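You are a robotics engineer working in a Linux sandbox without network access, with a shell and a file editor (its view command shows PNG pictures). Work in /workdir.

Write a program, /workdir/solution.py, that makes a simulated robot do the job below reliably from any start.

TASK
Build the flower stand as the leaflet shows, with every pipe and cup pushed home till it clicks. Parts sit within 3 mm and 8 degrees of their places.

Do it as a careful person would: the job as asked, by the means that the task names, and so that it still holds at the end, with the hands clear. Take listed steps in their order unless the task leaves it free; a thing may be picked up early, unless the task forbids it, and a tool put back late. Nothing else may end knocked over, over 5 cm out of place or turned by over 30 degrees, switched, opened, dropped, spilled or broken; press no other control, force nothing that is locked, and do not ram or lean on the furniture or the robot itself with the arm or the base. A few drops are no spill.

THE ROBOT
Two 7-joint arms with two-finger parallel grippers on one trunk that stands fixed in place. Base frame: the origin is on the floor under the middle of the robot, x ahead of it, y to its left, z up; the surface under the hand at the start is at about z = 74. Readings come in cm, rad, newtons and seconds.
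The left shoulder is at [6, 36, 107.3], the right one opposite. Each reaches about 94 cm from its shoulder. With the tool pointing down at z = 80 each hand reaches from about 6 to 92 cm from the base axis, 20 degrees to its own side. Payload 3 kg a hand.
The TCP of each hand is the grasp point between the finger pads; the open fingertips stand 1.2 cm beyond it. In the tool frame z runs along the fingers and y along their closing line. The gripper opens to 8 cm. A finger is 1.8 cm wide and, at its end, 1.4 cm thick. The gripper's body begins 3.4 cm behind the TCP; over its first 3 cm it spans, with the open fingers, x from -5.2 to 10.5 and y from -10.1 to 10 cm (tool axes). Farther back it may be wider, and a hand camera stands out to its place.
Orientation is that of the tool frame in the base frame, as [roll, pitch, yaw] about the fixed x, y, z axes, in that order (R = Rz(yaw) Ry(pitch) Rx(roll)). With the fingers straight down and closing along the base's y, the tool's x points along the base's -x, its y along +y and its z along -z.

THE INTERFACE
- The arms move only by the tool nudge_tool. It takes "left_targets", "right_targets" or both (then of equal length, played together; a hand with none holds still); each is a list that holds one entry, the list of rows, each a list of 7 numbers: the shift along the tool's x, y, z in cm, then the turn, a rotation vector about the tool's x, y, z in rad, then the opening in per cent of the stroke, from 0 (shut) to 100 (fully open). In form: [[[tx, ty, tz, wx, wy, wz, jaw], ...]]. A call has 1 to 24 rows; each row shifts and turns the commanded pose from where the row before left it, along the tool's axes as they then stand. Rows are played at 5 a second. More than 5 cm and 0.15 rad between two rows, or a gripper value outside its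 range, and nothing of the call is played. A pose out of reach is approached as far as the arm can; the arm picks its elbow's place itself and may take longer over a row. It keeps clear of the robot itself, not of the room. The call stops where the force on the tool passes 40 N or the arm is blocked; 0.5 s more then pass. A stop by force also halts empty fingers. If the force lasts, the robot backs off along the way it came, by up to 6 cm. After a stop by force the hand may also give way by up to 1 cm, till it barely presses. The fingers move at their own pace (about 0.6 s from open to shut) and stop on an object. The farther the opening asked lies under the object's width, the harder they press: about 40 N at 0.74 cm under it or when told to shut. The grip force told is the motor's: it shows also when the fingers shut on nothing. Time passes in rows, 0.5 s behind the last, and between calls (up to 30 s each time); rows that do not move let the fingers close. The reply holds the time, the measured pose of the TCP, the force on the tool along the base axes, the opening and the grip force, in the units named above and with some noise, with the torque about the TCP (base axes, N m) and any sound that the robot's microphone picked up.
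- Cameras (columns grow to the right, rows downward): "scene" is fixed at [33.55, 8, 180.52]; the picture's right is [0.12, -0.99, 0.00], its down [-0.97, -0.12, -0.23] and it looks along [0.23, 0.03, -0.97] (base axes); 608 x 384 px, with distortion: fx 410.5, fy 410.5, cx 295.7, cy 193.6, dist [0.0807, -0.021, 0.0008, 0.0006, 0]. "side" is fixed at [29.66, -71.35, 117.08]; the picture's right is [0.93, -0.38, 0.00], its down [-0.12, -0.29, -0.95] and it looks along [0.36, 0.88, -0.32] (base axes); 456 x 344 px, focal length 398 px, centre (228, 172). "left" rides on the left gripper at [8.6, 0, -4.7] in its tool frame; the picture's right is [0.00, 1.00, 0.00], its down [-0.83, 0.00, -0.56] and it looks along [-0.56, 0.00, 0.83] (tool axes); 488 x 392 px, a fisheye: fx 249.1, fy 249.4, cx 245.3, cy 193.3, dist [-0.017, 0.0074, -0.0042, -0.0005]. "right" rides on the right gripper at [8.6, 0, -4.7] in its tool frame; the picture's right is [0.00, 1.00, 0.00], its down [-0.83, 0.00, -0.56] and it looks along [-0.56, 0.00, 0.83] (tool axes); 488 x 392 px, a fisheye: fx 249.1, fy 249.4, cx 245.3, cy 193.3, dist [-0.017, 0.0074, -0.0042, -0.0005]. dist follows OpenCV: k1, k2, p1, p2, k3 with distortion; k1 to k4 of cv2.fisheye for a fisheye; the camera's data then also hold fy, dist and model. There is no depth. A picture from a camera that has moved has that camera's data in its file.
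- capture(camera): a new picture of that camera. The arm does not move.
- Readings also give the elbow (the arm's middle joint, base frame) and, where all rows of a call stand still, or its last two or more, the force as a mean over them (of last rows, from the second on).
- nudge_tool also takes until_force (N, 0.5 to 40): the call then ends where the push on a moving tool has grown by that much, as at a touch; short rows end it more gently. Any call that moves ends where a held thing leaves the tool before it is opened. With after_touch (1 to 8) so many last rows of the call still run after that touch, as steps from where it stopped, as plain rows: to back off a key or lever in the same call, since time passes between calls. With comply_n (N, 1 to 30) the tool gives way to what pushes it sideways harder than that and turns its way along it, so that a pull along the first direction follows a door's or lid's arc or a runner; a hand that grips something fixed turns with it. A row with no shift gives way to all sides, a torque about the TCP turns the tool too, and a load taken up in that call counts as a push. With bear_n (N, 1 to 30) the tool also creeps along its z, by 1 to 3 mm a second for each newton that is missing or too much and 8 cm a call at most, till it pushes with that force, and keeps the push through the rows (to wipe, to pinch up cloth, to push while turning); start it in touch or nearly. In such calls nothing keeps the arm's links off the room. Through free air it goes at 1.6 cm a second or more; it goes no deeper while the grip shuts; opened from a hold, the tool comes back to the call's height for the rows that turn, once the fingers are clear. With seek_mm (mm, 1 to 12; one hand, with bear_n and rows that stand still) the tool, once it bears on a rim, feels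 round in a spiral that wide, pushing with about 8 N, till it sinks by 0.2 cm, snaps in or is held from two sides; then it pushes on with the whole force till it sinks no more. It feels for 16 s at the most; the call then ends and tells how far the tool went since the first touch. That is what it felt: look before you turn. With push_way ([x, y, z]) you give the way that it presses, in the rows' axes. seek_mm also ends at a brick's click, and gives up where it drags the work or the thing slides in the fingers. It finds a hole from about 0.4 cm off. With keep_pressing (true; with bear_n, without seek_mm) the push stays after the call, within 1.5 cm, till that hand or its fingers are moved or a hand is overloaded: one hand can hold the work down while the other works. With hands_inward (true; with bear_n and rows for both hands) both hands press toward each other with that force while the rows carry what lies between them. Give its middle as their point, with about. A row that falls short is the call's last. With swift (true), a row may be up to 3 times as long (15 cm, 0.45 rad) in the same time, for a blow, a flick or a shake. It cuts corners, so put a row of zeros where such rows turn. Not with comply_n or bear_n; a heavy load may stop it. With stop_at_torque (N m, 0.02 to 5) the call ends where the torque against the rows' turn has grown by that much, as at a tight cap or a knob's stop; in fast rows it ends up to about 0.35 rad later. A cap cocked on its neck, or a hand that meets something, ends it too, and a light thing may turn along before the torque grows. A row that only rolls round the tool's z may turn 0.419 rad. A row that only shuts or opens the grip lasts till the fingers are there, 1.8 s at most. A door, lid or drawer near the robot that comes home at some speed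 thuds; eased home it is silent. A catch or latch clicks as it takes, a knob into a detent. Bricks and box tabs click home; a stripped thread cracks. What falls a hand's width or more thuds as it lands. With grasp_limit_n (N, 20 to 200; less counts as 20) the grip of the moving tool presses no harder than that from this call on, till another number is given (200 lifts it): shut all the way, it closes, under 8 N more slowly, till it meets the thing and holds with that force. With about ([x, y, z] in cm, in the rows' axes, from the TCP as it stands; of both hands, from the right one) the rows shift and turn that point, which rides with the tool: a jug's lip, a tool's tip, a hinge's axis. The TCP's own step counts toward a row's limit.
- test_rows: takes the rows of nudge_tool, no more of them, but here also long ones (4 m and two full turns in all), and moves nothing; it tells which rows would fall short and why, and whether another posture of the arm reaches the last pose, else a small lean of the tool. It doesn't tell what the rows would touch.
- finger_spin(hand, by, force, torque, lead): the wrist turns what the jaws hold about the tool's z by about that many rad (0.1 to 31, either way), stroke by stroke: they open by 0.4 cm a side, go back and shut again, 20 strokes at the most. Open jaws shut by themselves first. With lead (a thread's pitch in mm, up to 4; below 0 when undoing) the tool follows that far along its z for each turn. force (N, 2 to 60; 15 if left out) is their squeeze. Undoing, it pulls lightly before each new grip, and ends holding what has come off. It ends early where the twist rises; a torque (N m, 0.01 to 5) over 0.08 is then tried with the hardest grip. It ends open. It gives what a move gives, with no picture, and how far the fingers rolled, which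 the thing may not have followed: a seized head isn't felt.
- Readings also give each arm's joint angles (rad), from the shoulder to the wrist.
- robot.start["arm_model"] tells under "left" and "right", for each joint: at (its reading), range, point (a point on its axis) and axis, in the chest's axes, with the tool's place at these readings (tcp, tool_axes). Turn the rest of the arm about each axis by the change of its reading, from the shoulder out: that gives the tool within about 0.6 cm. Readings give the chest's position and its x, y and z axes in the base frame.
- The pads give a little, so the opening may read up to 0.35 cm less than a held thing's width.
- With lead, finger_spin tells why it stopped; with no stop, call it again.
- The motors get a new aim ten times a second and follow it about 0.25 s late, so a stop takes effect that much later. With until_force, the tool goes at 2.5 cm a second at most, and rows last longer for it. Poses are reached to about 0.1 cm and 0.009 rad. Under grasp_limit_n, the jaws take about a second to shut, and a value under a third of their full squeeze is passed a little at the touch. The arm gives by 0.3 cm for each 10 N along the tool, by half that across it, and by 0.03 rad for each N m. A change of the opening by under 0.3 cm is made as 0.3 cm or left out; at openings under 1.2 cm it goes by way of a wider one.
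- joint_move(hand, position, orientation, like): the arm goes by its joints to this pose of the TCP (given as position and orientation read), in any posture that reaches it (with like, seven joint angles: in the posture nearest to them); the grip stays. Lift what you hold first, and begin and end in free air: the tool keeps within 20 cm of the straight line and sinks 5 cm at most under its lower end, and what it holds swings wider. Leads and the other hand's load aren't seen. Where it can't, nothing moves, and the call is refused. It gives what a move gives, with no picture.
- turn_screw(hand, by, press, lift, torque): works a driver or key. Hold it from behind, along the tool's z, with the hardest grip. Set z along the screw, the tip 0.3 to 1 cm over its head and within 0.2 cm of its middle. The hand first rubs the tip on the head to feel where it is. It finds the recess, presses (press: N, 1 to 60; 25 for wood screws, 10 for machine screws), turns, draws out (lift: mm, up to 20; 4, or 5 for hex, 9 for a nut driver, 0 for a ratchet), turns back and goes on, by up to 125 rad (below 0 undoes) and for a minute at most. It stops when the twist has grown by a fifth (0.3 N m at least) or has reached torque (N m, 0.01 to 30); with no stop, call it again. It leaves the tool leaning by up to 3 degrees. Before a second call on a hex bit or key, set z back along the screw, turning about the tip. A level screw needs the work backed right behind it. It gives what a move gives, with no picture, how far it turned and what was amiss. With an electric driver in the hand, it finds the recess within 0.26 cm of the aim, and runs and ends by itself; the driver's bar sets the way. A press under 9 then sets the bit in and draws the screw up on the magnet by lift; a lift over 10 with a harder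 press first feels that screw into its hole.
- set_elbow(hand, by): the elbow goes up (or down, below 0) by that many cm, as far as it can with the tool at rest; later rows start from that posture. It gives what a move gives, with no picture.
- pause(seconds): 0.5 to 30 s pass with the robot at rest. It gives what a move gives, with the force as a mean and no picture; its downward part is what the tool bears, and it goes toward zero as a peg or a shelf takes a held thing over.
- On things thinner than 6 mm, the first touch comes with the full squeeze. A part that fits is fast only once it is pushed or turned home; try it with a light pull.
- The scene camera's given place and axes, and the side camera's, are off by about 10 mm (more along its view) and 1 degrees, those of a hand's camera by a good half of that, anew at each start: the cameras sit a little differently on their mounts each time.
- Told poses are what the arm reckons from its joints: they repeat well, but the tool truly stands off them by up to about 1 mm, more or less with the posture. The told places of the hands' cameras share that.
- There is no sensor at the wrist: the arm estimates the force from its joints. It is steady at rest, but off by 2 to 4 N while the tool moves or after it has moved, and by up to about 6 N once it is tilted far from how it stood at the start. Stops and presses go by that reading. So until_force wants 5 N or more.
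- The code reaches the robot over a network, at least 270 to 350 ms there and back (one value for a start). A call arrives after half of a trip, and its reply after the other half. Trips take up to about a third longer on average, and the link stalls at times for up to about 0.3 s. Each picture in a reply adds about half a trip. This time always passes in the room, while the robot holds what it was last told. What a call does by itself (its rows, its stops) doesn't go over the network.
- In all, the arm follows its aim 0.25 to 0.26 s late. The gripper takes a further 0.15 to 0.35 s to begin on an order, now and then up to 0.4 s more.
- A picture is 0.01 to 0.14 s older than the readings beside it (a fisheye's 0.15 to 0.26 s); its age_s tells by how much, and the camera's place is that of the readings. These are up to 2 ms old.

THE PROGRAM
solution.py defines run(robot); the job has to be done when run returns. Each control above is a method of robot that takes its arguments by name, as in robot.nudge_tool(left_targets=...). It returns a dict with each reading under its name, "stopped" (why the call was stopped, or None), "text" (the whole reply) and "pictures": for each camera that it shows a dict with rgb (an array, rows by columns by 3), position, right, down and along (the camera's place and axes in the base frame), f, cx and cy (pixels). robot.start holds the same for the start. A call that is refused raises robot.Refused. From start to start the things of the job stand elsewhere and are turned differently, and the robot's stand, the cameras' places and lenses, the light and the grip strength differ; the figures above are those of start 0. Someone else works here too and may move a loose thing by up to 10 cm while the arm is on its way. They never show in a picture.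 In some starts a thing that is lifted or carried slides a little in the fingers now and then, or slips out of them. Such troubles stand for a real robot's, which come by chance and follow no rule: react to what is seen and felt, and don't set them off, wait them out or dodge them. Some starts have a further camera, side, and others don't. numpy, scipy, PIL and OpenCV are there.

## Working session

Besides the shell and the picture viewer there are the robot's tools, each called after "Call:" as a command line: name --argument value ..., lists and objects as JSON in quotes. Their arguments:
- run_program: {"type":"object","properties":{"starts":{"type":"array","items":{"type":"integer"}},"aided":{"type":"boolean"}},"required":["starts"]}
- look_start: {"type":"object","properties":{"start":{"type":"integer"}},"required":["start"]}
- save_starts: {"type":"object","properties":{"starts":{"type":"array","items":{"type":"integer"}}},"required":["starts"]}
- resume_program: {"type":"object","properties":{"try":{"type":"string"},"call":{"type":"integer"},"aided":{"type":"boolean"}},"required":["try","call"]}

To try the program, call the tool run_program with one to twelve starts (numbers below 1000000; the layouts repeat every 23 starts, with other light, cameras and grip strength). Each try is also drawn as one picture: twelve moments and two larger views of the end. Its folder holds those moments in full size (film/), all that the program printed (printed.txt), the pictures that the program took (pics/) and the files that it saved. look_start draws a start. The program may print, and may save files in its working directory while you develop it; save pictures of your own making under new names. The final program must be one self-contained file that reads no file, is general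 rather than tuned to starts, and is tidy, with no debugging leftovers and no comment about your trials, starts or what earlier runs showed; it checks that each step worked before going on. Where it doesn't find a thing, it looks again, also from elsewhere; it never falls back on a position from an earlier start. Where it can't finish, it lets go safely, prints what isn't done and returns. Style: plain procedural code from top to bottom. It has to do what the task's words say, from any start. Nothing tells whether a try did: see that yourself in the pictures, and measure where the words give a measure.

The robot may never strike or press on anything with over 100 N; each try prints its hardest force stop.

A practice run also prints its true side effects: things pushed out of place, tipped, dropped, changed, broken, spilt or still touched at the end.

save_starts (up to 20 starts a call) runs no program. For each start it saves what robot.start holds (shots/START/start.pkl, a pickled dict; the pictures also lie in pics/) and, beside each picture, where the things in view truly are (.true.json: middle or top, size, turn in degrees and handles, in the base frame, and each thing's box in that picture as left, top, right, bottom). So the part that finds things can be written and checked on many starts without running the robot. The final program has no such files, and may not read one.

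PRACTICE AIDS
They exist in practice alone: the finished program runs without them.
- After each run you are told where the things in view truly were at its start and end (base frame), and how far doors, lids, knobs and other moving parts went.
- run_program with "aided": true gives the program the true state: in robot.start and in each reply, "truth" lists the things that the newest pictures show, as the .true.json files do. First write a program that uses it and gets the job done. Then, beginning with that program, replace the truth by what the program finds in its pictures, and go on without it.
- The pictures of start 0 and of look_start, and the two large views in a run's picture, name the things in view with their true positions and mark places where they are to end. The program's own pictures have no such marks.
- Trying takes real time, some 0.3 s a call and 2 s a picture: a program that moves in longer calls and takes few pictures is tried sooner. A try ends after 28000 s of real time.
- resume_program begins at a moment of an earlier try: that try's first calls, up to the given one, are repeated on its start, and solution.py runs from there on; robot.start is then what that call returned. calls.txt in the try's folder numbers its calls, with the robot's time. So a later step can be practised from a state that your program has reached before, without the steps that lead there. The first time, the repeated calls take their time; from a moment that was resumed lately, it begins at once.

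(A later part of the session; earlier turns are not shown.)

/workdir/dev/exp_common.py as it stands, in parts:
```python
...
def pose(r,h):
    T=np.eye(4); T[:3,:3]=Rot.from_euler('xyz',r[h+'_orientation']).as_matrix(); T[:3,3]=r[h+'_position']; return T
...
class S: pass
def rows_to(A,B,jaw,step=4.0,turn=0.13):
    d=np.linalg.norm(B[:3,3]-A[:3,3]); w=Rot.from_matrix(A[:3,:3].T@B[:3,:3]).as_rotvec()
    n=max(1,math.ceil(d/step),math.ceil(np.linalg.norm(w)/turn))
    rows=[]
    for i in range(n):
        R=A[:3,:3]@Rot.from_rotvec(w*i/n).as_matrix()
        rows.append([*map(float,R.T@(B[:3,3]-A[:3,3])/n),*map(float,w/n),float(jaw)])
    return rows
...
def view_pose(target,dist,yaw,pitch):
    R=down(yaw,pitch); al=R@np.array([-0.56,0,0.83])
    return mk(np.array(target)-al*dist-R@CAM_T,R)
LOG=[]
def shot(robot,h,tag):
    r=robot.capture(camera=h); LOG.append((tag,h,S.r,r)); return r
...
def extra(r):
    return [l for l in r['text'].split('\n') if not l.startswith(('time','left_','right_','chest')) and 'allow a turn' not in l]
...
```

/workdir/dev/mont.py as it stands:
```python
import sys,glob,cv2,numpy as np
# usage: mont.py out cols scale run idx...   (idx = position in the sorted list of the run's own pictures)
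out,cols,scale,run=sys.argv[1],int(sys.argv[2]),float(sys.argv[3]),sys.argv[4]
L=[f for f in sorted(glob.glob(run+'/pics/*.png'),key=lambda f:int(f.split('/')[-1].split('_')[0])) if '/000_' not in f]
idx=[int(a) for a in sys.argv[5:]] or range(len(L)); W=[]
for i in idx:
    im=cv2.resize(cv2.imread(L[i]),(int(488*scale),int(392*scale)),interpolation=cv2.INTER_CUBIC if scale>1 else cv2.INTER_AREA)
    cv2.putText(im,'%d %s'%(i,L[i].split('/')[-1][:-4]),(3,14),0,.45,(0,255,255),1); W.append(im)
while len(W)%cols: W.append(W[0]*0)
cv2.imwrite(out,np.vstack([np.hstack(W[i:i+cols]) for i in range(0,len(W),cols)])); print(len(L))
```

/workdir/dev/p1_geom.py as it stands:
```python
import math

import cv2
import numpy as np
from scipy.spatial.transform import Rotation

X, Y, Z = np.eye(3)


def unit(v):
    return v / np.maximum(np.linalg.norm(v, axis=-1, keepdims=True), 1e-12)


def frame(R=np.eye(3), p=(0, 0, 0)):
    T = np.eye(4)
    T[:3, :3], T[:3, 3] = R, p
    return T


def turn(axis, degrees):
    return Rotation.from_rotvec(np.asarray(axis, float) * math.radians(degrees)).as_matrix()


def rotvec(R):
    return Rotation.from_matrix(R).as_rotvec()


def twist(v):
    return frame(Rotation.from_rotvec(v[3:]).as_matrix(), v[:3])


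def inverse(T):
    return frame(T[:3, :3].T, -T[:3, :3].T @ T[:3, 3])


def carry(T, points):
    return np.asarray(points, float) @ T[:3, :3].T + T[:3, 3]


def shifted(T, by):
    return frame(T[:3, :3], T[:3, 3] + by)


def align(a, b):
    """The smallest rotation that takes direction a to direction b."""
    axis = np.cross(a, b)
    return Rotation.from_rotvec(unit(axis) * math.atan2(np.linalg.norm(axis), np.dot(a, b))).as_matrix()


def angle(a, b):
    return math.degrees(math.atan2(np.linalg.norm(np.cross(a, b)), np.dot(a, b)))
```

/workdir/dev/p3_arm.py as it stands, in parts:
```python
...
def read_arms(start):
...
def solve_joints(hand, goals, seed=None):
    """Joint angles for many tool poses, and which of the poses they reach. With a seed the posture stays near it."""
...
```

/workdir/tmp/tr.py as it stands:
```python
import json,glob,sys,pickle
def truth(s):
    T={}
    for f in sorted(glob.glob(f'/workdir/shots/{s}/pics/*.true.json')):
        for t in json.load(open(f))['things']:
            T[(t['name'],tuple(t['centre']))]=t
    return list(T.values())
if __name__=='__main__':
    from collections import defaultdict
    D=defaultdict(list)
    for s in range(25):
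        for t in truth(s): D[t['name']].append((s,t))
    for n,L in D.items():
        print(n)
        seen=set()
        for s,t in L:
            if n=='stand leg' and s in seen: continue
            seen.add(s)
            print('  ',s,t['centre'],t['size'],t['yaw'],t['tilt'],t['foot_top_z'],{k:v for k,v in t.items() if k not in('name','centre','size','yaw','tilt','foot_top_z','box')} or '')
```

```bash
cd /workdir; ls start0/pics; python3 -c "
import pickle
s=pickle.load(open('shots/0/start.pkl','rb'))
print(s.keys()); print(s['text'][:3000])
for k,v in s['pictures'].items(): print(k,{a:(b if a!='rgb' else b.shape) for a,b in v.items()})
"; python3 tmp/tr.py | head -150
```

```text
000_left.json
000_left.png
000_right.json
000_right.png
000_scene.json
000_scene.png
000_side.json
000_side.png
dict_keys(['stopped', 'text', 'time', 'left_position', 'left_orientation', 'left_ft_force', 'left_ft_torque', 'left_gripper_width', 'left_grip_force', 'left_joint angles', 'left_elbow', 'right_position', 'right_orientation', 'right_ft_force', 'right_ft_torque', 'right_gripper_width', 'right_grip_force', 'right_joint angles', 'right_elbow', 'chest position', 'chest axes', 'pictures', 'arm_model'])
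time: 0.0
left_position: [48.47, 34.26, 101.93]
left_orientation: [-3.14, 0.002, -3.138]
left_ft_force: [0.0, 0.0, 0.0]
left_ft_torque: [0.0, 0.0, 0.0]
left_gripper_width: 7.99
left_grip_force: 0.1
left_joint angles: [0.03, -0.304, 0.01, 2.541, 0.005, 0.902, 0.04]
left_elbow: [4.41, 36.0, 139.91]
right_position: [57.78, -13.98, 104.82]
right_orientation: [3.142, 0.0, -3.141]
right_ft_force: [0.0, 0.0, 0.0]
right_ft_torque: [0.0, 0.0, 0.0]
right_gripper_width: 7.99
right_grip_force: 0.2
right_joint angles: [0.319, 0.066, 0.084, 2.047, -0.007, 1.028, 0.407]
right_elbow: [15.6, -32.1, 138.29]
chest position: [-0.0, -0.0, 107.3]
chest axes: [[1.0, 0.0004, 0.0], [-0.0004, 1.0, 0.0], [0.0, 0.0, 1.0]]
scene {'position': array([ 33.55,   8.  , 180.52]), 'right': array([ 0.1195, -0.9928,  0.    ]), 'down': array([-0.9666, -0.1164, -0.2285]), 'along': array([ 0.2269,  0.0273, -0.9735]), 'f': 410.5, 'cx': 295.7, 'cy': 193.6, 'fy': 410.5, 'dist': array([ 0.0807, -0.021 ,  0.0008,  0.0006,  0.    ]), 'model': 'radial', 'age_s': 0.071, 'rgb': (384, 608, 3)}
right {'position': array([ 49.13, -13.98, 109.6 ]), 'right': array([-1.1e-03,  1.0e+00, -8.0e-04]), 'down': array([0.8276, 0.0014, 0.5612]), 'along': array([ 5.612e-01, -1.000e-04, -8.276e-01]), 'f': 249.1, 'cx': 245.3, 'cy': 193.3, 'fy': 249.4, 'dist': array([-0.017 ,  0.0074, -0.0042, -0.0005]), 'model': 'fisheye', 'age_s': 0.224, 'rgb': (392, 488, 3)}
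left {'position': array([ 39.78,  34.17, 106.64]), 'right': array([-0.0036,  1.    , -0.0018]), 'down': array([0.8267, 0.004 , 0.5626]), 'along': array([ 5.627e-01,  6.000e-04, -8.267e-01]), 'f': 249.1, 'cx': 245.3, 'cy': 193.3, 'fy': 249.4, 'dist': array([-0.017 ,  0.0074, -0.0042, -0.0005]), 'model': 'fisheye', 'age_s': 0.18, 'rgb': (392, 488, 3)}
side {'position': array([ 29.66, -71.35, 117.08]), 'right': array([ 0.9262, -0.3769,  0.    ]), 'down': array([-0.1196, -0.294 , -0.9483]), 'along': array([ 0.3574,  0.8783, -0.3174]), 'f': 398.5, 'cx': 228.0, 'cy': 172.0, 'age_s': 0.106, 'rgb': (344, 456, 3)}
five-way pipe hub
   0 [65.7, 13.4, 77.7] [7.2, 7.2, 5.6] -105.0 0 [74.9, 80.5] 
   1 [52.7, -6.6, 77.7] [7.2, 7.2, 5.6] -175.0 0 [74.9, 80.5] 
   2 [62.0, 4.6, 77.7] [7.2, 7.2, 5.6] 8.0 0 [74.9, 80.5] 
   3 [61.7, 4.0, 77.7] [7.2, 7.2, 5.6] 102.0 0 [74.9, 80.5] 
   4 [44.8, 3.5, 77.7] [7.2, 7.2, 5.6] 3.0 0 [74.9, 80.5] 
   5 [58.1, 8.5, 77.7] [7.2, 7.2, 5.6] -94.0 0 [74.9, 80.5] 
   6 [54.6, 15.2, 77.7] [7.2, 7.2, 5.6] -79.0 0 [74.9, 80.5] 
   7 [55.3, -8.0, 77.7] [7.2, 7.2, 5.6] -90.0 0 [74.9, 80.5] 
   8 [62.2, 7.8, 77.7] [7.2, 7.2, 5.6] 15.0 0 [74.9, 80.5] 
   9 [43.8, -6.1, 77.7] [7.2, 7.2, 5.6] -71.0 0 [74.9, 80.5] 
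   10 [46.6, 23.7, 77.7] [7.2, 7.2, 5.6] 92.0 0 [74.9, 80.5] 
   11 [78.9, 10.0, 77.7] [7.2, 7.2, 5.6] 94.0 0 [74.9, 80.5] 
   12 [36.3, 9.7, 77.2] [7.2, 7.2, 5.6] -81.0 16 [73.4, 81.1] 
   13 [65.0, 2.2, 77.7] [7.2, 7.2, 5.6] 120.0 0 [74.9, 80.5] 
   14 [57.8, -0.6, 77.7] [7.2, 7.2, 5.6] -124.0 0 [74.9, 80.5] 
   15 [65.8, -8.0, 77.7] [7.2, 7.2, 5.6] -130.0 0 [74.9, 80.5] 
   16 [62.8, 6.0, 77.7] [7.2, 7.2, 5.6] 86.0 0 [74.9, 80.5] 
   17 [71.9, -2.3, 77.7] [7.2, 7.2, 5.6] 8.0 0 [74.9, 80.5] 
   18 [67.0, 17.3, 77.7] [7.2, 7.2, 5.6] -89.0 0 [74.9, 80.5] 
   19 [68.0, 2.8, 77.7] [7.2, 7.2, 5.6] -4.0 0 [74.9, 80.5] 
   20 [64.0, 3.5, 77.7] [7.2, 7.2, 5.6] -6.0 0 [74.9, 80.5] 
   21 [51.6, 23.2, 77.3] [7.2, 7.2, 5.6] 114.0 17 [73.2, 81.4] 
   22 [60.9, 3.0, 77.7] [7.2, 7.2, 5.6] -172.0 0 [74.9, 80.5] 
   23 [65.7, 13.4, 77.7] [7.2, 7.2, 5.6] -105.0 0 [74.9, 80.5] 
   24 [52.7, -6.6, 77.7] [7.2, 7.2, 5.6] -175.0 0 [74.9, 80.5] 
iron ring weight
   0 [79.3, 11.6, 75.9] [5.8, 5.8, 2.0] -102.0 0 [74.9, 76.9] 
   1 [72.2, 13.7, 75.9] [5.8, 5.8, 2.0] -110.0 0 [74.9, 76.9] 
   2 [92.6, 36.7, 75.9] [5.8, 5.8, 2.0] 1.0 0 [74.9, 76.9] 
   3 [77.8, 18.2, 75.9] [5.8, 5.8, 2.0] -89.0 0 [74.9, 76.9] 
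   4 [72.1, 12.0, 75.9] [5.8, 5.8, 2.0] -108.0 0 [74.9, 76.9] 
   5 [84.9, 21.8, 75.0] [5.8, 5.8, 2.0] -150.0 0 [74.0, 76.0] 
   6 [79.5, 25.0, 75.9] [5.8, 5.8, 2.0] 90.0 0 [74.9, 76.9] 
   7 [71.9, 8.6, 75.9] [5.8, 5.8, 2.0] 83.0 0 [74.9, 76.9] 
   8 [76.3, 16.9, 75.9] [5.8, 5.8, 2.0] -149.0 0 [74.9, 76.9] 
   9 [60.3, 15.5, 75.9] [5.8, 5.8, 2.0] -40.0 0 [74.9, 76.9] 
   10 [74.1, 9.7, 75.9] [5.8, 5.8, 2.0] 157.0 0 [74.9, 76.9] 
   11 [94.4, 30.4, 75.7] [5.8, 5.8, 2.0] -176.0 15 [73.9, 77.5] 
   12 [66.8, -3.9, 75.9] [5.8, 5.8, 2.0] 15.0 0 [74.9, 76.9] 
   13 [78.6, -0.5, 75.9] [5.8, 5.8, 2.0] 0.0 0 [74.9, 76.9] 
   14 [73.3, 7.5, 75.9] [5.8, 5.8, 2.0] -165.0 0 [74.9, 76.9] 
   15 [82.1, -3.8, 75.9] [5.8, 5.8, 2.0] -146.0 0 [74.9, 76.9] 
   16 [75.1, -1.6, 75.9] [5.8, 5.8, 2.0] 156.0 0 [74.9, 76.9] 
   17 [83.1, 1.0, 75.9] [5.8, 5.8, 2.0] 136.0 0 [74.9, 76.9] 
   18 [86.8, 7.2, 75.9] [5.8, 5.8, 2.0] 17.0 0 [74.9, 76.9] 
   19 [78.9, -0.2, 75.9] [5.8, 5.8, 2.0] -22.0 0 [74.9, 76.9] 
   20 [79.4, 21.4, 75.7] [5.8, 5.8, 2.0] -130.0 15 [73.7, 77.7] 
   21 [85.4, 43.0, 75.9] [5.8, 5.8, 2.0] 152.0 0 [74.9, 76.9] 
   22 [72.2, 5.2, 75.9] [5.8, 5.8, 2.0] -8.0 0 [74.9, 76.9] 
   23 [79.3, 11.6, 75.9] [5.8, 5.8, 2.0] -102.0 0 [74.9, 76.9] 
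   24 [72.2, 13.7, 75.9] [5.8, 5.8, 2.0] -110.0 0 [74.9, 76.9] 
stand leg
   0 [54.0, 36.6, 76.6] [3.4, 3.4, 11.8] 0.0 90 [74.6, 78.6] 
   1 [54.0, 31.6, 76.6] [3.4, 3.4, 11.8] 0.0 90 [74.6, 78.6] 
   2 [64.0, 31.6, 76.6] [3.4, 3.4, 11.8] 0.0 90 [74.6, 78.6] 
   3 [59.0, 36.6, 76.6] [3.4, 3.4, 11.8] 0.0 90 [74.6, 78.6] 
   4 [49.0, 31.6, 76.6] [3.4, 3.4, 11.8] 0.0 90 [74.6, 78.6] 
   5 [49.0, 21.6, 76.6] [3.4, 3.4, 11.8] 0.0 90 [74.6, 78.6] 
   6 [54.0, 26.6, 76.6] [3.4, 3.4, 11.8] 0.0 90 [74.6, 78.6] 
   7 [49.0, 26.6, 76.6] [3.4, 3.4, 11.8] 0.0 90 [74.6, 78.6] 
   8 [54.0, 31.6, 76.6] [3.4, 3.4, 11.8] 0.0 90 [74.6, 78.6] 
   9 [44.0, 31.6, 76.6] [3.4, 3.4, 11.8] 0.0 90 [74.6, 78.6] 
   10 [49.0, 36.6, 76.6] [3.4, 3.4, 11.8] 0.0 90 [74.6, 78.6] 
   11 [64.0, 31.6, 76.6] [3.4, 3.4, 11.8] 0.0 90 [74.6, 78.6] 
   12 [44.0, 31.6, 76.6] [3.4, 3.4, 11.8] 0.0 90 [74.6, 78.6] 
   13 [54.0, 16.6, 76.6] [3.4, 3.4, 11.8] 0.0 90 [74.6, 78.6] 
   14 [49.0, 21.6, 76.6] [3.4, 3.4, 11.8] 0.0 90 [74.6, 78.6] 
   15 [59.0, 16.6, 76.6] [3.4, 3.4, 11.8] 0.0 90 [74.6, 78.6] 
   16 [54.0, 26.6, 76.6] [3.4, 3.4, 11.8] 0.0 90 [74.6, 78.6] 
   17 [59.0, 26.6, 76.6] [3.4, 3.4, 11.8] 0.0 90 [74.6, 78.6] 
   18 [64.0, 36.6, 76.6] [3.4, 3.4, 11.8] 0.0 90 [74.6, 78.6] 
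   19 [59.0, 31.6, 76.6] [3.4, 3.4, 11.8] 0.0 90 [74.6, 78.6] 
   20 [49.0, 16.6, 76.6] [3.4, 3.4, 11.8] 0.0 90 [74.6, 78.6] 
   21 [59.0, 36.6, 76.6] [3.4, 3.4, 11.8] 0.0 90 [74.6, 78.6] 
   22 [49.0, 21.6, 76.6] [3.4, 3.4, 11.8] 0.0 90 [74.6, 78.6] 
   23 [54.0, 36.6, 76.6] [3.4, 3.4, 11.8] 0.0 90 [74.6, 78.6] 
   24 [54.0, 31.6, 76.6] [3.4, 3.4, 11.8] 0.0 90 [74.6, 78.6] 
grey upright pipe
   0 [67.7, 4.2, 76.1] [2.7, 2.7, 9.3] 49.0 87 [74.3, 78.0] 
   1 [59.6, -9.0, 76.1] [2.7, 2.7, 9.3] -179.0 87 [74.5, 77.8] 
   2 [65.6, 16.5, 76.1] [2.7, 2.7, 9.3] 26.0 87 [74.3, 78.0] 
   3 [52.4, -25.5, 75.7] [2.7, 2.7, 9.3] 131.0 78 [73.2, 78.2] 
   4 [58.2, -40.0, 75.2] [2.7, 2.7, 9.3] 85.0 87 [73.1, 77.4] 
   5 [53.8, -0.5, 76.1] [2.7, 2.7, 9.3] -177.0 87 [74.2, 78.1] 
   6 [48.1, -3.7, 75.8] [2.7, 2.7, 9.3] -124.0 79 [73.5, 78.1] 
   7 [62.5, -7.2, 76.1] [2.7, 2.7, 9.3] -13.0 87 [74.3, 78.0] 
   8 [70.9, -37.9, 75.2] [2.7, 2.7, 9.3] -94.0 87 [73.1, 77.4] 
   9 [40.9, -36.1, 75.6] [2.7, 2.7, 9.3] 21.0 94 [73.6, 77.6] 
   10 [61.3, 16.8, 76.1] [2.7, 2.7, 9.3] -33.0 87 [74.3, 78.0] 
   11 [76.8, -1.7, 76.1] [2.7, 2.7, 9.3] 79.0 87 [74.3, 78.0] 
   12 [53.8, 11.3, 76.1] [2.7, 2.7, 9.3] -63.0 87 [74.3, 78.0] 
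   13 [57.1, -7.6, 76.1] [2.7, 2.7, 9.3] -3.0 87 [74.3, 78.0] 
   14 [45.9, 7.8, 76.1] [2.7, 2.7, 9.3] -4.0 87 [74.3, 78.0] 
   15 [59.7, -16.6, 76.1] [2.7, 2.7, 9.3] 64.0 87 [74.3, 78.0] 
   16 [53.3, -2.6, 76.1] [2.7, 2.7, 9.3] 35.0 87 [74.3, 78.0] 
   17 [64.6, -14.3, 76.1] [2.7, 2.7, 9.3] 56.0 87 [74.3, 78.0] 
   18 [58.1, -20.7, 75.8] [2.7, 2.7, 9.3] 129.0 96 [73.6, 78.0] 
   19 [54.9, -5.3, 76.1] [2.7, 2.7, 9.3] -65.0 87 [74.5, 77.8] 
   20 [51.8, -10.4, 76.1] [2.7, 2.7, 9.3] 34.0 87 [74.3, 78.0] 
   21 [56.0, -13.3, 76.1] [2.7, 2.7, 9.3] -14.0 87 [74.3, 78.0] 
   22 [46.0, -36.5, 76.1] [2.7, 2.7, 9.3] -171.0 87 [74.3, 78.0] 
   23 [67.7, 4.2, 76.1] [2.7, 2.7, 9.3] 49.0 87 [74.3, 78.0] 
   24 [59.6, -9.0, 76.1] [2.7, 2.7, 9.3] -179.0 87 [74.5, 77.8] 
pipe fork
   0 [81.8, -17.9, 78.9] [13.5, 2.7, 8.0] -168.0 0 [74.9, 82.9] 
   1 [80.2, -22.8, 78.9] [13.5, 2.7, 8.0] -5.0 0 [74.9, 82.9] 
   2 [83.7, 2.4, 76.3] [13.5, 2.7, 8.0] -94.0 91 [74.7, 77.9] 
   3 [90.4, -22.4, 75.6] [13.5, 2.7, 8.0] -117.0 83 [73.2, 78.0] 
   4 [68.1, -6.0, 76.3] [13.5, 2.7, 8.0] -21.0 91 [74.7, 77.9] 
   5 [65.2, -16.0, 76.3] [13.5, 2.7, 8.0] 1.0 91 [74.7, 77.9] 
   6 [83.1, -30.9, 76.3] [13.5, 2.7, 8.0] -93.0 91 [74.7, 77.9] 
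   7 [79.4, -29.7, 75.8] [13.5, 2.7, 8.0] -84.0 78 [73.5, 78.1] 
   8 [76.8, 0.1, 76.3] [13.5, 2.7, 8.0] -43.0 91 [74.7, 77.9] 
   9 [66.0, -20.9, 78.9] [13.5, 2.7, 8.0] -90.0 0 [74.9, 82.9] 
   10 [79.1, -17.6, 75.9] [13.5, 2.7, 8.0] -99.0 76 [73.5, 78.3] 
   11 [84.9, -5.4, 76.3] [13.5, 2.7, 8.0] 5.0 91 [74.7, 77.9] 
   12 [66.0, -20.9, 78.9] [13.5, 2.7, 8.0] -90.0 0 [74.9, 82.9] 
   13 [84.2, -34.4, 76.2] [13.5, 2.7, 8.0] 36.0 96 [73.7, 78.6] 
   14 [71.0, -30.9, 78.9] [13.5, 2.7, 8.0] -90.0 0 [74.9, 82.9] 
   15 [80.4, -26.2, 78.9] [13.5, 2.7, 8.0] 103.0 0 [74.9, 82.9] 
   16 [79.9, -19.8, 78.9] [13.5, 2.7, 8.0] -105.0 0 [74.9, 82.9] 
   17 [85.4, -12.3, 76.3] [13.5, 2.7, 8.0] 91.0 92 [74.7, 77.9] 
   18 [87.7, -3.8, 76.3] [13.5, 2.7, 8.0] -34.0 91 [74.7, 77.9] 
   19 [87.1, -26.9, 78.9] [13.5, 2.7, 8.0] 44.0 0 [74.9, 82.9] 
   20 [76.6, -42.0, 78.9] [13.5, 2.7, 8.0] 79.0 0 [74.9, 82.9] 
   21 [81.5, -2.5, 76.3] [13.5, 2.7, 8.0] 163.0 91 [74.7, 77.9] 
   22 [71.1, -15.3, 76.3] [13.5, 2.7, 8.0] -21.0 91 [74.7, 77.9] 
   23 [81.8, -18.0, 78.9] [13.5, 2.7, 8.0] -168.0 0 [74.9, 82.9] 
   24 [80.2, -22.8, 78.9] [13.5, 2.7, 8.0] -5.0 0 [74.9, 82.9] 
long thick riser
   0 [57.4, 5.4, 76.1] [2.7, 2.7, 9.8] -22.0 87 [74.3, 78.0] 
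   1 [48.6, 5.4, 75.9] [2.7, 2.7, 9.8] -118.0 83 [73.7, 78.1] 
   2 [63.5, -7.8, 76.1] [2.7, 2.7, 9.8] 7.0 87 [74.4, 77.9] 
   3 [61.0, -36.8, 75.2] [2.7, 2.7, 9.8] -156.0 87 [73.6, 76.9] 
   4 [47.8, -34.4, 75.8] [2.7, 2.7, 9.8] -12.0 95 [73.8, 77.8] 
   5 [51.0, -17.0, 76.1] [2.7, 2.7, 9.8] 10.0 87 [74.2, 78.1] 
   6 [51.5, -23.6, 76.1] [2.7, 2.7, 9.8] -17.0 87 [74.3, 78.0] 
   7 [47.4, -38.4, 75.8] [2.7, 2.7, 9.8] -15.0 96 [73.8, 77.9] 
   8 [53.8, -35.5, 75.7] [2.7, 2.7, 9.8] 9.0 94 [73.8, 77.6] 
   9 [61.3, -35.6, 75.2] [2.7, 2.7, 9.8] -95.0 87 [73.1, 77.4] 
   10 [52.6, -2.5, 76.1] [2.7, 2.7, 9.8] -78.0 87 [74.3, 78.0] 
   11 [74.5, 2.9, 76.1] [2.7, 2.7, 9.8] 103.0 87 [74.3, 78.0] 
   12 [39.1, 2.3, 75.9] [2.7, 2.7, 9.8] -122.0 90 [74.3, 77.5] 
   13 [63.2, -17.1, 76.1] [2.7, 2.7, 9.8] -34.0 87 [74.3, 78.0] 
   14 [44.2, -23.2, 75.9] [2.7, 2.7, 9.8] 142.0 90 [74.3, 77.5] 
   15 [58.3, -50.6, 75.7] [2.7, 2.7, 9.8] -25.0 94 [74.0, 77.4] 
   16 [46.4, -12.1, 75.2] [2.7, 2.7, 9.8] 171.0 87 [73.1, 77.4] 
   17 [54.6, -41.4, 75.2] [2.7, 2.7, 9.8] -161.0 87 [73.6, 76.9] 
   18 [59.7, -7.3, 76.0] [2.7, 2.7, 9.8] -94.0 85 [74.0, 78.0] Traceback (most recent call last):
  File "/workdir/tmp/tr.py", line 19, in <module>
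    print('  ',s,t['centre'],t['size'],t['yaw'],t['tilt'],t['foot_top_z'],{k:v for k,v in t.items() if k not in('name','centre','size','yaw','tilt','foot_top_z','box')} or '')
                             ~^^^^^^^^
KeyError: 'size'
```

View /workdir/start0/pics/000_scene.png

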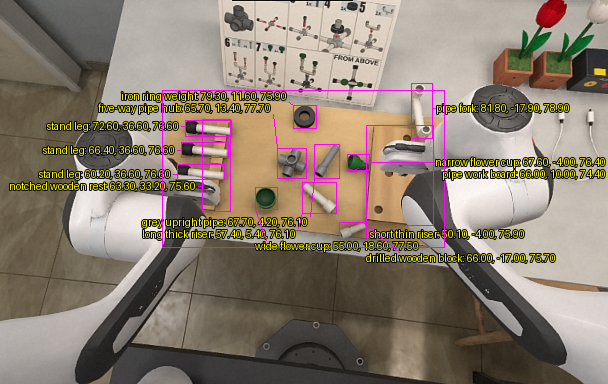

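```bash
cd /workdir; python3 dev/mont.py tmp/m.png 3 1.3 runs/009_start0
```

```text
6
```

View /workdir/tmp/m.png

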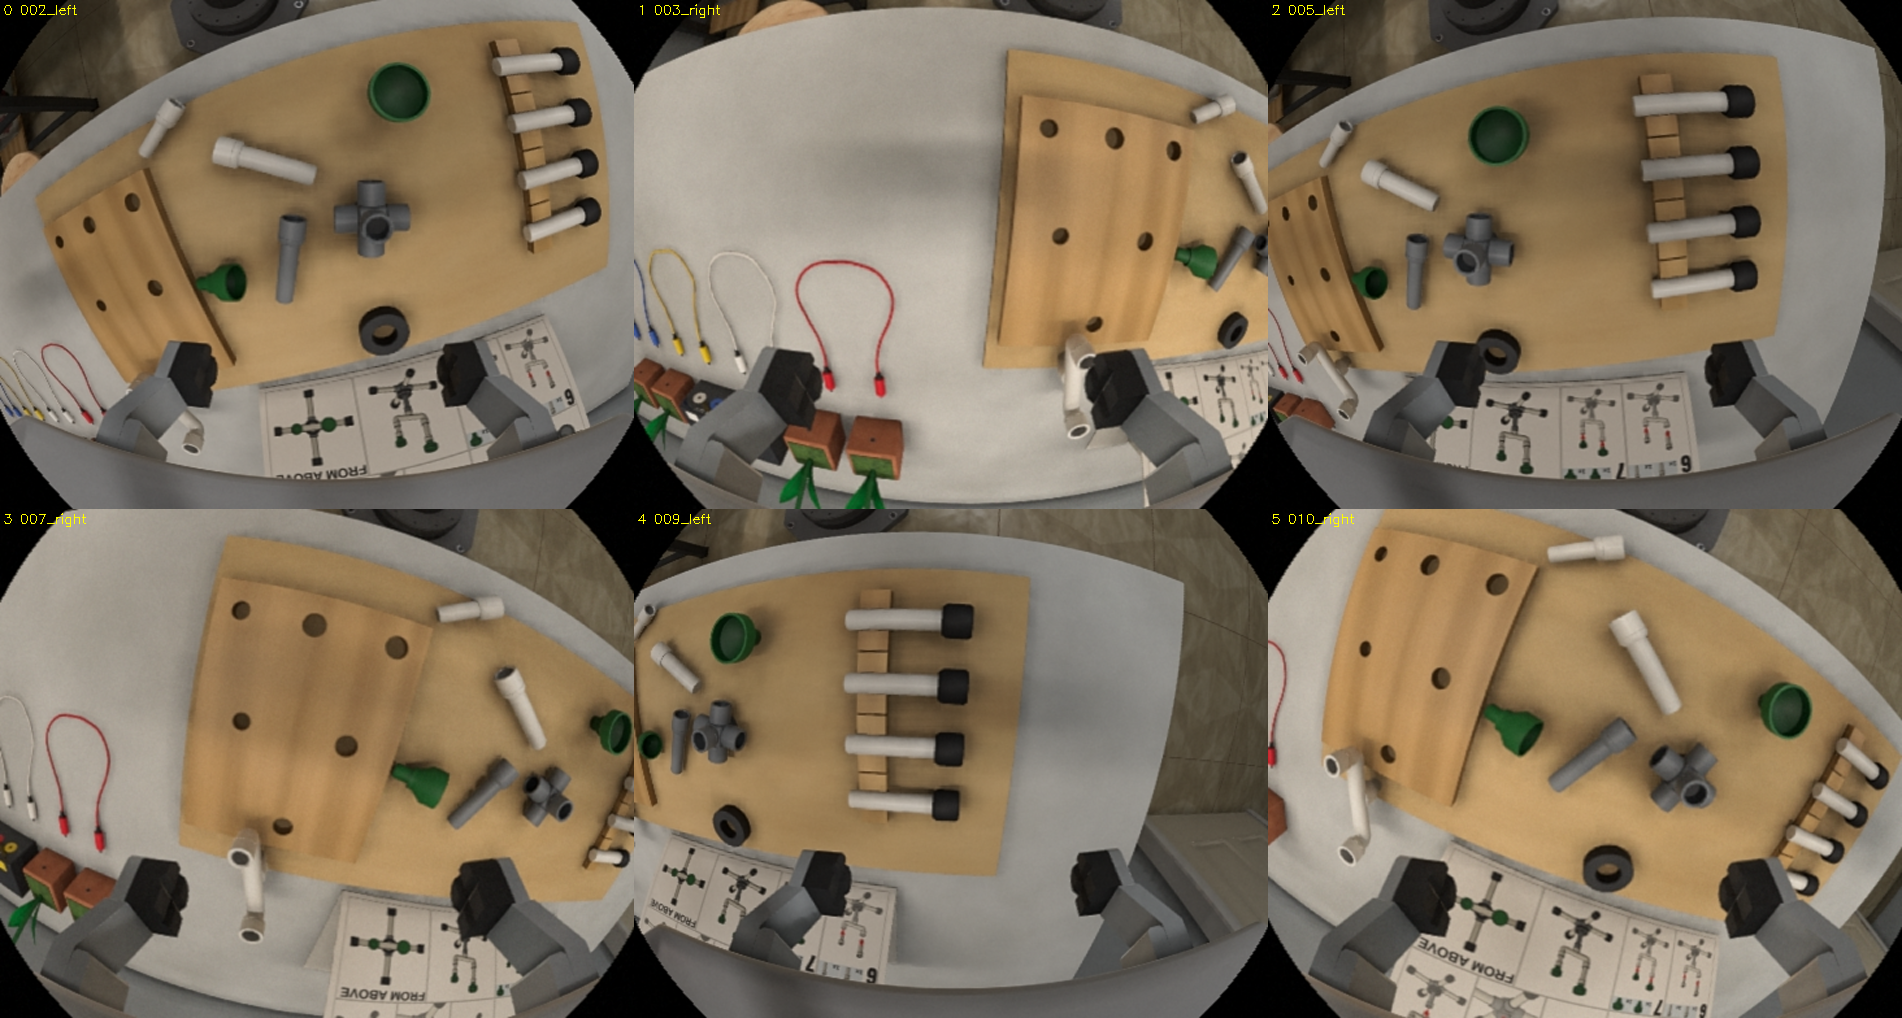

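```bash
cd /workdir; ls tmp; python3 - <<'E'
import sys; sys.path.insert(0,'tmp')
from tr import truth
for n in ['long thick','short thin','wide','narrow','drilled','leaflet']:
    print(n)
    for s in range(23):
        for t in truth(s):
            if n in t['name'] and 'size' in t: print('  ',s,t['centre'],t['yaw'],t['tilt'],end=';')
    print()
print(set(t['name'] for s in range(23) for t in truth(s)))
E
python3 - <<'E'
import cv2
im=cv2.imread('/workdir/shots/13/pics/000_scene.png'); print(im.shape)
import glob; print(glob.glob('/workdir/shots/13/pics/*'))
E
```

```text
fing.png
fit.png
fit0.pkl
hand.png
hand2.png
leaf.png
load.txt
m.png
m1.png
m2.png
parts.png
s0_left.png
s0_right.png
s0_scene.png
s0_side.png
tr.py
long thick
   0 [57.4, 5.4, 76.1] -22.0 87;   1 [48.6, 5.4, 75.9] -118.0 83;   2 [63.5, -7.8, 76.1] 7.0 87;   3 [61.0, -36.8, 75.2] -156.0 87;   4 [47.8, -34.4, 75.8] -12.0 95;   5 [51.0, -17.0, 76.1] 10.0 87;   6 [51.5, -23.6, 76.1] -17.0 87;   7 [47.4, -38.4, 75.8] -15.0 96;   8 [53.8, -35.5, 75.7] 9.0 94;   9 [61.3, -35.6, 75.2] -95.0 87;   10 [52.6, -2.5, 76.1] -78.0 87;   11 [74.5, 2.9, 76.1] 103.0 87;   12 [39.1, 2.3, 75.9] -122.0 90;   13 [63.2, -17.1, 76.1] -34.0 87;   14 [44.2, -23.2, 75.9] 142.0 90;   15 [58.3, -50.6, 75.7] -25.0 94;   16 [46.4, -12.1, 75.2] 171.0 87;   17 [54.6, -41.4, 75.2] -161.0 87;   18 [59.7, -7.3, 76.0] -94.0 85;   19 [65.0, -9.2, 76.1] -24.0 87;   20 [44.6, -16.1, 75.9] 73.0 90;   21 [71.7, 11.3, 76.1] -1.0 87;   22 [58.9, -48.0, 75.2] -128.0 87;
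short thin
   0 [50.1, -4.0, 75.9] -127.0 85;   1 [66.0, -38.0, 75.0] -144.0 85;   2 [60.3, -27.0, 75.9] -155.0 85;   3 [74.8, -30.3, 75.0] -80.0 85;   4 [64.2, -37.2, 75.0] -110.0 85;   5 [60.3, -11.1, 75.9] -103.0 85;   6 [63.0, -39.7, 75.0] -103.0 85;   7 [47.5, -3.0, 75.9] -124.0 85;   8 [55.8, -8.0, 75.9] 135.0 85;   9 [51.2, -10.5, 75.9] 68.0 85;   10 [41.3, -22.6, 75.5] 129.0 75;   11 [62.7, 0.8, 75.9] -75.0 85;   12 [51.6, -36.9, 75.0] -105.0 85;   13 [46.7, -28.0, 75.0] -170.0 85;   14 [49.6, -10.3, 75.9] -82.0 85;   15 [54.1, -18.5, 75.7] -71.0 90;   16 [62.5, -14.8, 75.9] 99.0 85;   17 [57.9, -0.3, 75.9] 119.0 85;   18 [59.2, -14.0, 75.9] -130.0 85;   19 [69.4, -35.6, 75.0] -79.0 85;   20 [43.1, -42.5, 75.6] 114.0 98;   21 [55.9, -23.8, 75.9] 128.0 85;   22 [53.2, -49.1, 75.0] -82.0 85;
wide
   0 [55.0, 18.6, 77.5] 46.0 0;   1 [51.5, 14.1, 77.5] 71.0 0;   2 [76.0, -17.0, 77.5] -90.0 0;   3 [54.3, -15.4, 77.5] 125.0 0;   4 [54.5, 4.9, 77.5] -123.0 0;   5 [49.6, -49.2, 76.6] -48.0 0;   6 [67.3, 2.7, 77.5] 117.0 0;   7 [61.9, -43.4, 76.6] 102.0 0;   8 [52.0, 6.9, 77.5] 84.0 0;   9 [60.6, -37.8, 76.6] -150.0 0;   10 [61.5, -2.6, 77.5] 8.0 0;   11 [69.5, -39.9, 76.6] -74.0 0;   12 [46.8, -10.3, 77.5] -75.0 0;   13 [55.1, -20.3, 77.5] -66.0 0;   14 [68.6, -46.4, 75.9] -147.0 67;   15 [79.9, -51.5, 75.9] -180.0 67;   16 [49.8, 7.5, 77.5] 73.0 0;   17 [56.9, -44.1, 76.6] -179.0 1;   18 [63.6, -33.4, 76.6] -59.0 0;   19 [57.2, -24.0, 77.5] -59.0 0;   20 [58.3, -19.6, 77.5] 1.0 0;   21 [59.8, 5.6, 77.5] 86.0 0;   22 [57.0, -16.4, 77.5] -33.0 0;
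narrow
   0 [67.6, -4.0, 76.4] 174.0 72;   1 [52.3, -40.1, 75.5] 158.0 72;   2 [74.3, -8.7, 76.4] 66.0 72;   3 [72.9, 0.9, 76.4] 50.0 72;   4 [64.8, 2.2, 76.4] -85.0 72;   5 [42.6, -38.8, 75.8] -95.0 87;   6 [67.7, -15.2, 76.4] -126.0 72;   7 [45.6, -15.5, 76.4] -17.0 72;   8 [59.8, -37.7, 75.5] 93.0 72;   9 [57.2, -9.7, 76.4] 81.0 72;   10 [66.9, -32.1, 75.5] 146.0 72;   11 [80.3, -35.9, 75.5] -111.0 72;   12 [53.7, 1.3, 76.4] 61.0 72;   13 [48.1, -35.4, 76.0] -88.0 93;   14 [48.9, -18.1, 76.4] 35.0 72;   15 [68.1, -24.3, 76.4] 153.0 72;   16 [67.7, -40.8, 75.5] -23.0 72;   17 [67.2, -8.8, 76.4] -7.0 72;   18 [67.3, -0.5, 76.4] 164.0 72;   19 [55.3, -13.2, 76.4] 165.0 72;   20 [70.6, -50.9, 75.5] -104.0 72;   21 [67.2, 6.8, 76.4] 57.0 72;   22 [45.7, -18.8, 76.4] 35.0 72;
drilled
   0 [66.0, -17.0, 75.7] -90.0 0;   1 [66.0, -22.0, 75.7] -90.0 0;   2 [76.0, -22.0, 75.7] -90.0 0;   3 [71.0, -17.0, 75.7] -90.0 0;   4 [61.0, -22.0, 75.7] -90.0 0;   5 [61.0, -32.0, 75.7] -90.0 0;   6 [66.0, -27.0, 75.7] -90.0 0;   7 [61.0, -27.0, 75.7] -90.0 0;   8 [66.0, -22.0, 75.7] -90.0 0;   9 [56.0, -22.0, 75.7] -90.0 0;   10 [61.0, -17.0, 75.7] -90.0 0;   11 [76.0, -22.0, 75.7] -90.0 0;   12 [56.0, -22.0, 75.7] -90.0 0;   13 [66.0, -37.0, 75.7] -90.0 0;   14 [61.0, -32.0, 75.7] -90.0 0;   15 [71.0, -37.0, 75.7] -90.0 0;   16 [66.0, -27.0, 75.7] -90.0 0;   17 [71.0, -27.0, 75.7] -90.0 0;   18 [76.0, -17.0, 75.7] -90.0 0;   19 [71.0, -22.0, 75.7] -90.0 0;   20 [61.0, -37.0, 75.7] -90.0 0;   21 [71.0, -17.0, 75.7] -90.0 0;   22 [61.0, -32.0, 75.7] -90.0 0;
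leaflet
   7 [92.4, 6.5, 87.3] -82.0 0;   9 [87.7, 8.2, 87.3] -80.0 0;   10 [92.7, 11.0, 87.3] -93.0 0;
{'pipe fork', 'drilled wooden block', 'five-way pipe hub', 'red lead', 'short thin riser', 'grey upright pipe', 'wide flower cup', 'pipe work board', 'long thick riser', 'flower stand leaflet', 'iron ring weight', 'notched wooden rest', 'narrow flower cup', 'stand leg'}
(384, 608, 3)
['/workdir/shots/13/pics/000_scene.png', '/workdir/shots/13/pics/000_left.json', '/workdir/shots/13/pics/000_left.png', '/workdir/shots/13/pics/000_side.true.json', '/workdir/shots/13/pics/000_scene.json', '/workdir/shots/13/pics/000_scene.true.json', '/workdir/shots/13/pics/000_right.true.json', '/workdir/shots/13/pics/000_right.png', '/workdir/shots/13/pics/000_left.true.json', '/workdir/shots/13/pics/000_side.json', '/workdir/shots/13/pics/000_right.json', '/workdir/shots/13/pics/000_side.png']
```

View /workdir/tmp/leaf.png

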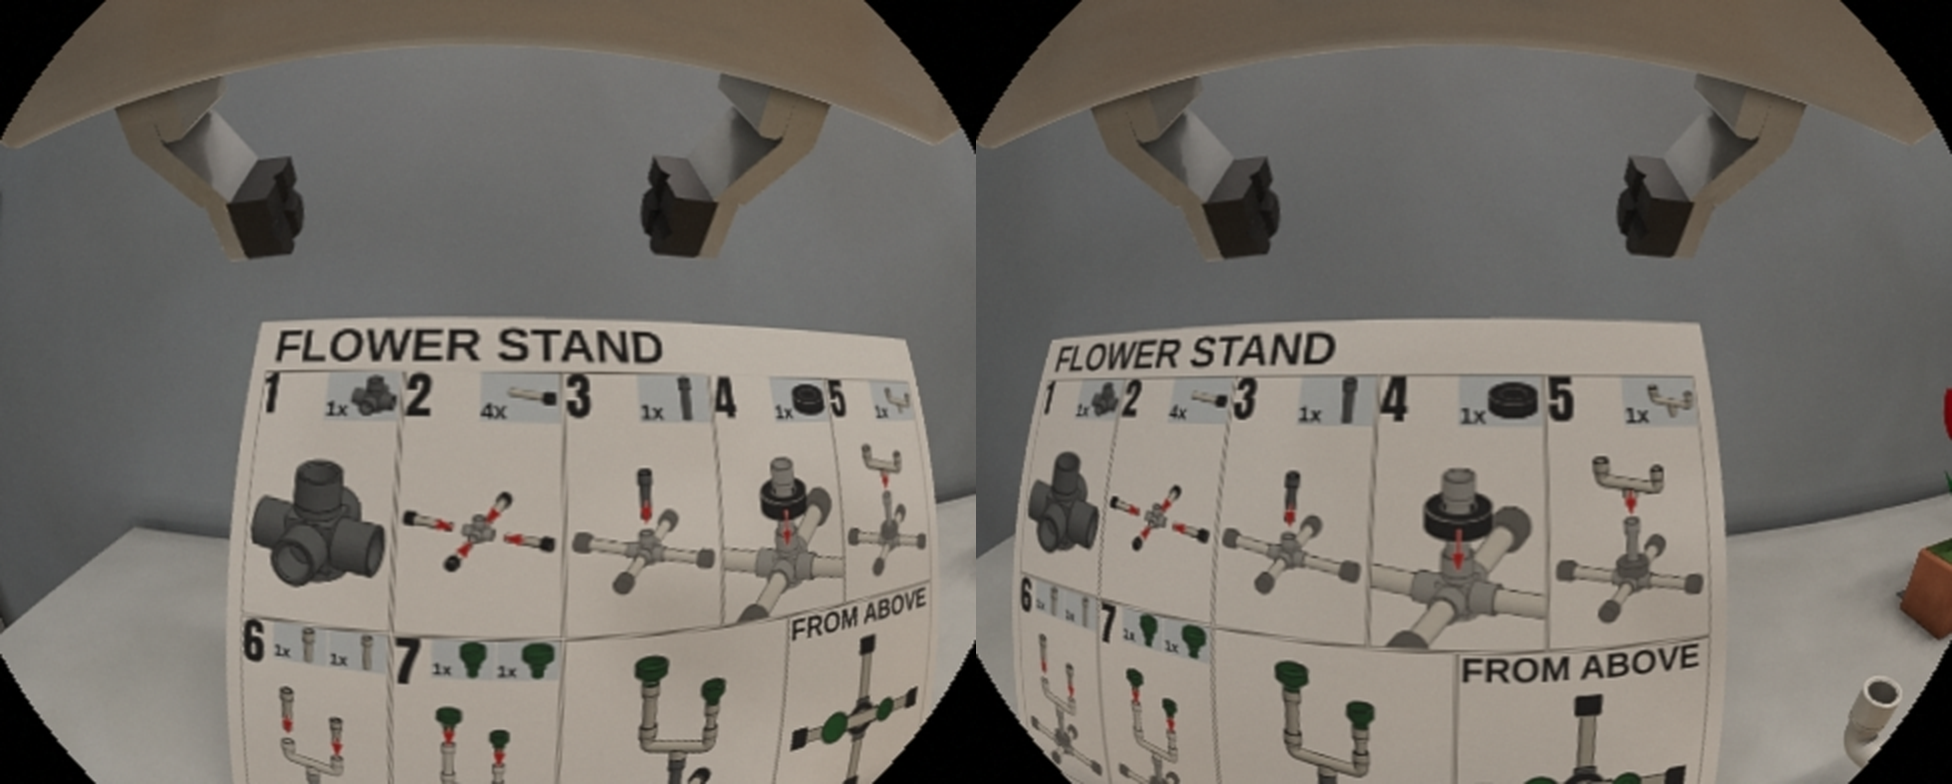

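View /workdir/tmp/fit.png

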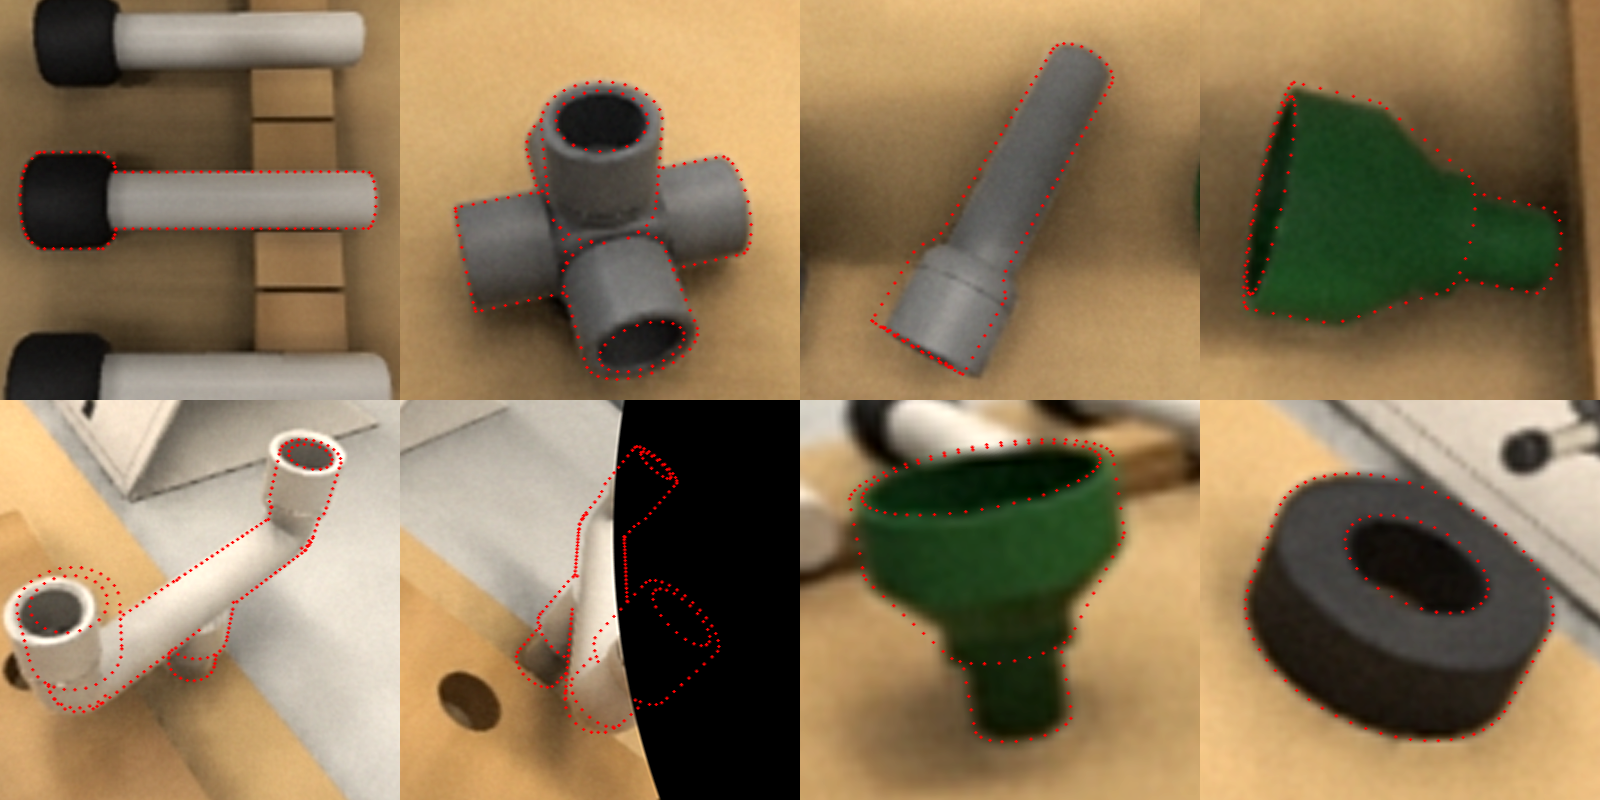

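```bash
cd /workdir
python3 - <<'E'
src=open('dev/p1_geom.py').read()+open('dev/p3_arm.py').read()+open('dev/exp_common.py').read()+'''
def run(robot):
    S.r=robot.start; read_arms(robot.start)
    LOG.append(('start','left',{k:v for k,v in S.r.items() if k!='pictures'},{'pictures':{'left':S.r['pictures']['left']}}))
    LOG.append(('start','right',{k:v for k,v in S.r.items() if k!='pictures'},{'pictures':{'right':S.r['pictures']['right']}}))
    B=[t for t in S.r['truth'] if 'drilled' in t['name']][0]['centre']; cx,cy=B[0],B[1]+27
    def station(h,x,y,dist):
        sy=36 if h=='left' else -36
        G=[]
        for back in np.arange(0,30,2.):
            yaw=0.7*np.degrees(np.arctan2(y-sy,x-8))
            G.append(view_pose([x,y,75],dist+back*.2,yaw,14-back))
        q,ok=solve_joints(h,np.array(G)); return G[int(np.argmax(ok&(q[:,3]>.8)))]
    for x,yr,yl,dist in ((64,-22,22,46),(cx+4,cy-6,cy+32,33),(cx+2,cy-24,cy+15,33),(cx+4,cy-42,cy-2,33)):
        R={h:(pose(S.r,h),station(h,x,y,dist)) for h,y in (('left',yl),('right',yr))}
        n=max(len(rows_to(*R[h],100,4.5)) for h in R); rows={}
        for h,(A,B) in R.items():
            w=Rot.from_matrix(A[:3,:3].T@B[:3,:3]).as_rotvec()
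            rows[h+'_targets']=[[[*map(float,(A[:3,:3]@Rot.from_rotvec(w*i/n).as_matrix()).T@(B[:3,3]-A[:3,3])/n),*map(float,w/n),100] for i in range(n)]]
        S.r=robot.nudge_tool(**rows)
        if extra(S.r): print(extra(S.r))
        shot(robot,'left','survey'); shot(robot,'right','survey')
    pickle.dump(LOG,open('log.pkl','wb'))
'''
open('solution.py','w').write(src)
E
python3 -c "
import pickle
for s in range(0,23):
    r=pickle.load(open(f'/workdir/shots/{s}/start.pkl','rb')); print(s,r['left_position'],r['right_position'],r['chest position'],r['chest axes'][0])
"
```

```text
0 [48.47, 34.26, 101.93] [57.78, -13.98, 104.82] [-0.0, -0.0, 107.3] [1.0, 0.0004, 0.0]
1 [54.73, 22.19, 110.35] [47.14, -25.12, 110.75] [0.01, 0.0, 107.31] [1.0, 0.0004, 0.0]
2 [51.63, 31.29, 106.81] [56.8, -20.93, 105.56] [-0.0, -0.01, 107.3] [1.0, 0.0004, 0.0]
3 [54.3, 27.45, 109.83] [61.25, -23.51, 110.76] [-0.02, -0.0, 107.31] [1.0, 0.0004, 0.0]
4 [65.88, 23.05, 108.92] [55.28, -36.77, 101.49] [0.01, 0.01, 107.3] [1.0, 0.0004, 0.0]
5 [49.49, 33.55, 108.33] [52.86, -15.44, 105.27] [0.0, -0.01, 107.29] [1.0, 0.0004, 0.0]
6 [56.4, 25.62, 100.09] [48.62, -19.26, 101.63] [0.0, 0.0, 107.3] [1.0, 0.0004, 0.0]
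7 [63.29, 22.45, 102.87] [59.72, -18.01, 102.07] [-0.01, -0.02, 107.28] [1.0, 0.0004, 0.0]
8 [52.63, 21.04, 106.07] [53.45, -24.46, 105.31] [-0.01, -0.02, 107.31] [1.0, 0.0, 0.0]
9 [63.24, 18.3, 110.62] [51.66, -36.23, 103.81] [0.0, -0.02, 107.29] [1.0, 0.0, 0.0]
10 [49.78, 48.08, 104.43] [60.03, -3.36, 103.07] [-0.0, 0.02, 107.31] [1.0, 0.0004, 0.0]
11 [45.08, 31.0, 109.58] [62.13, -12.72, 104.25] [-0.01, -0.0, 107.31] [1.0, 0.0, 0.0]
12 [48.35, 26.08, 105.85] [49.67, -18.01, 108.94] [-0.0, -0.0, 107.3] [1.0, 0.0004, 0.0]
13 [63.53, 24.28, 102.09] [61.79, -29.68, 105.38] [-0.02, 0.0, 107.31] [1.0, 0.0004, 0.0]
14 [47.47, 30.56, 100.04] [56.5, -18.04, 102.46] [-0.0, -0.01, 107.3] [1.0, 0.0004, 0.0]
15 [50.12, 18.57, 101.51] [56.64, -27.68, 107.43] [-0.01, 0.01, 107.3] [1.0, 0.0004, 0.0]
16 [55.58, 29.36, 108.93] [55.65, -19.75, 106.35] [0.01, 0.02, 107.29] [1.0, 0.0004, 0.0]
17 [49.01, 22.5, 110.38] [55.5, -23.26, 102.86] [0.0, -0.0, 107.31] [1.0, 0.0004, 0.0]
18 [61.47, 29.26, 102.56] [57.08, -16.97, 110.83] [-0.01, -0.01, 107.29] [1.0, 0.0, 0.0]
19 [56.81, 25.75, 103.06] [60.02, -27.72, 105.36] [0.01, -0.0, 107.29] [1.0, 0.0004, 0.0]
20 [63.63, 19.84, 109.75] [53.5, -33.43, 101.01] [0.0, 0.01, 107.29] [1.0, 0.0004, 0.0]
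21 [31.67, 69.22, 101.25] [54.24, -12.05, 109.26] [0.0, -0.0, 107.31] [1.0, 0.0, 0.0]
22 [48.19, 5.77, 101.07] [46.99, -29.87, 106.57] [-0.02, -0.01, 107.31] [1.0, 0.0004, 0.0]
```

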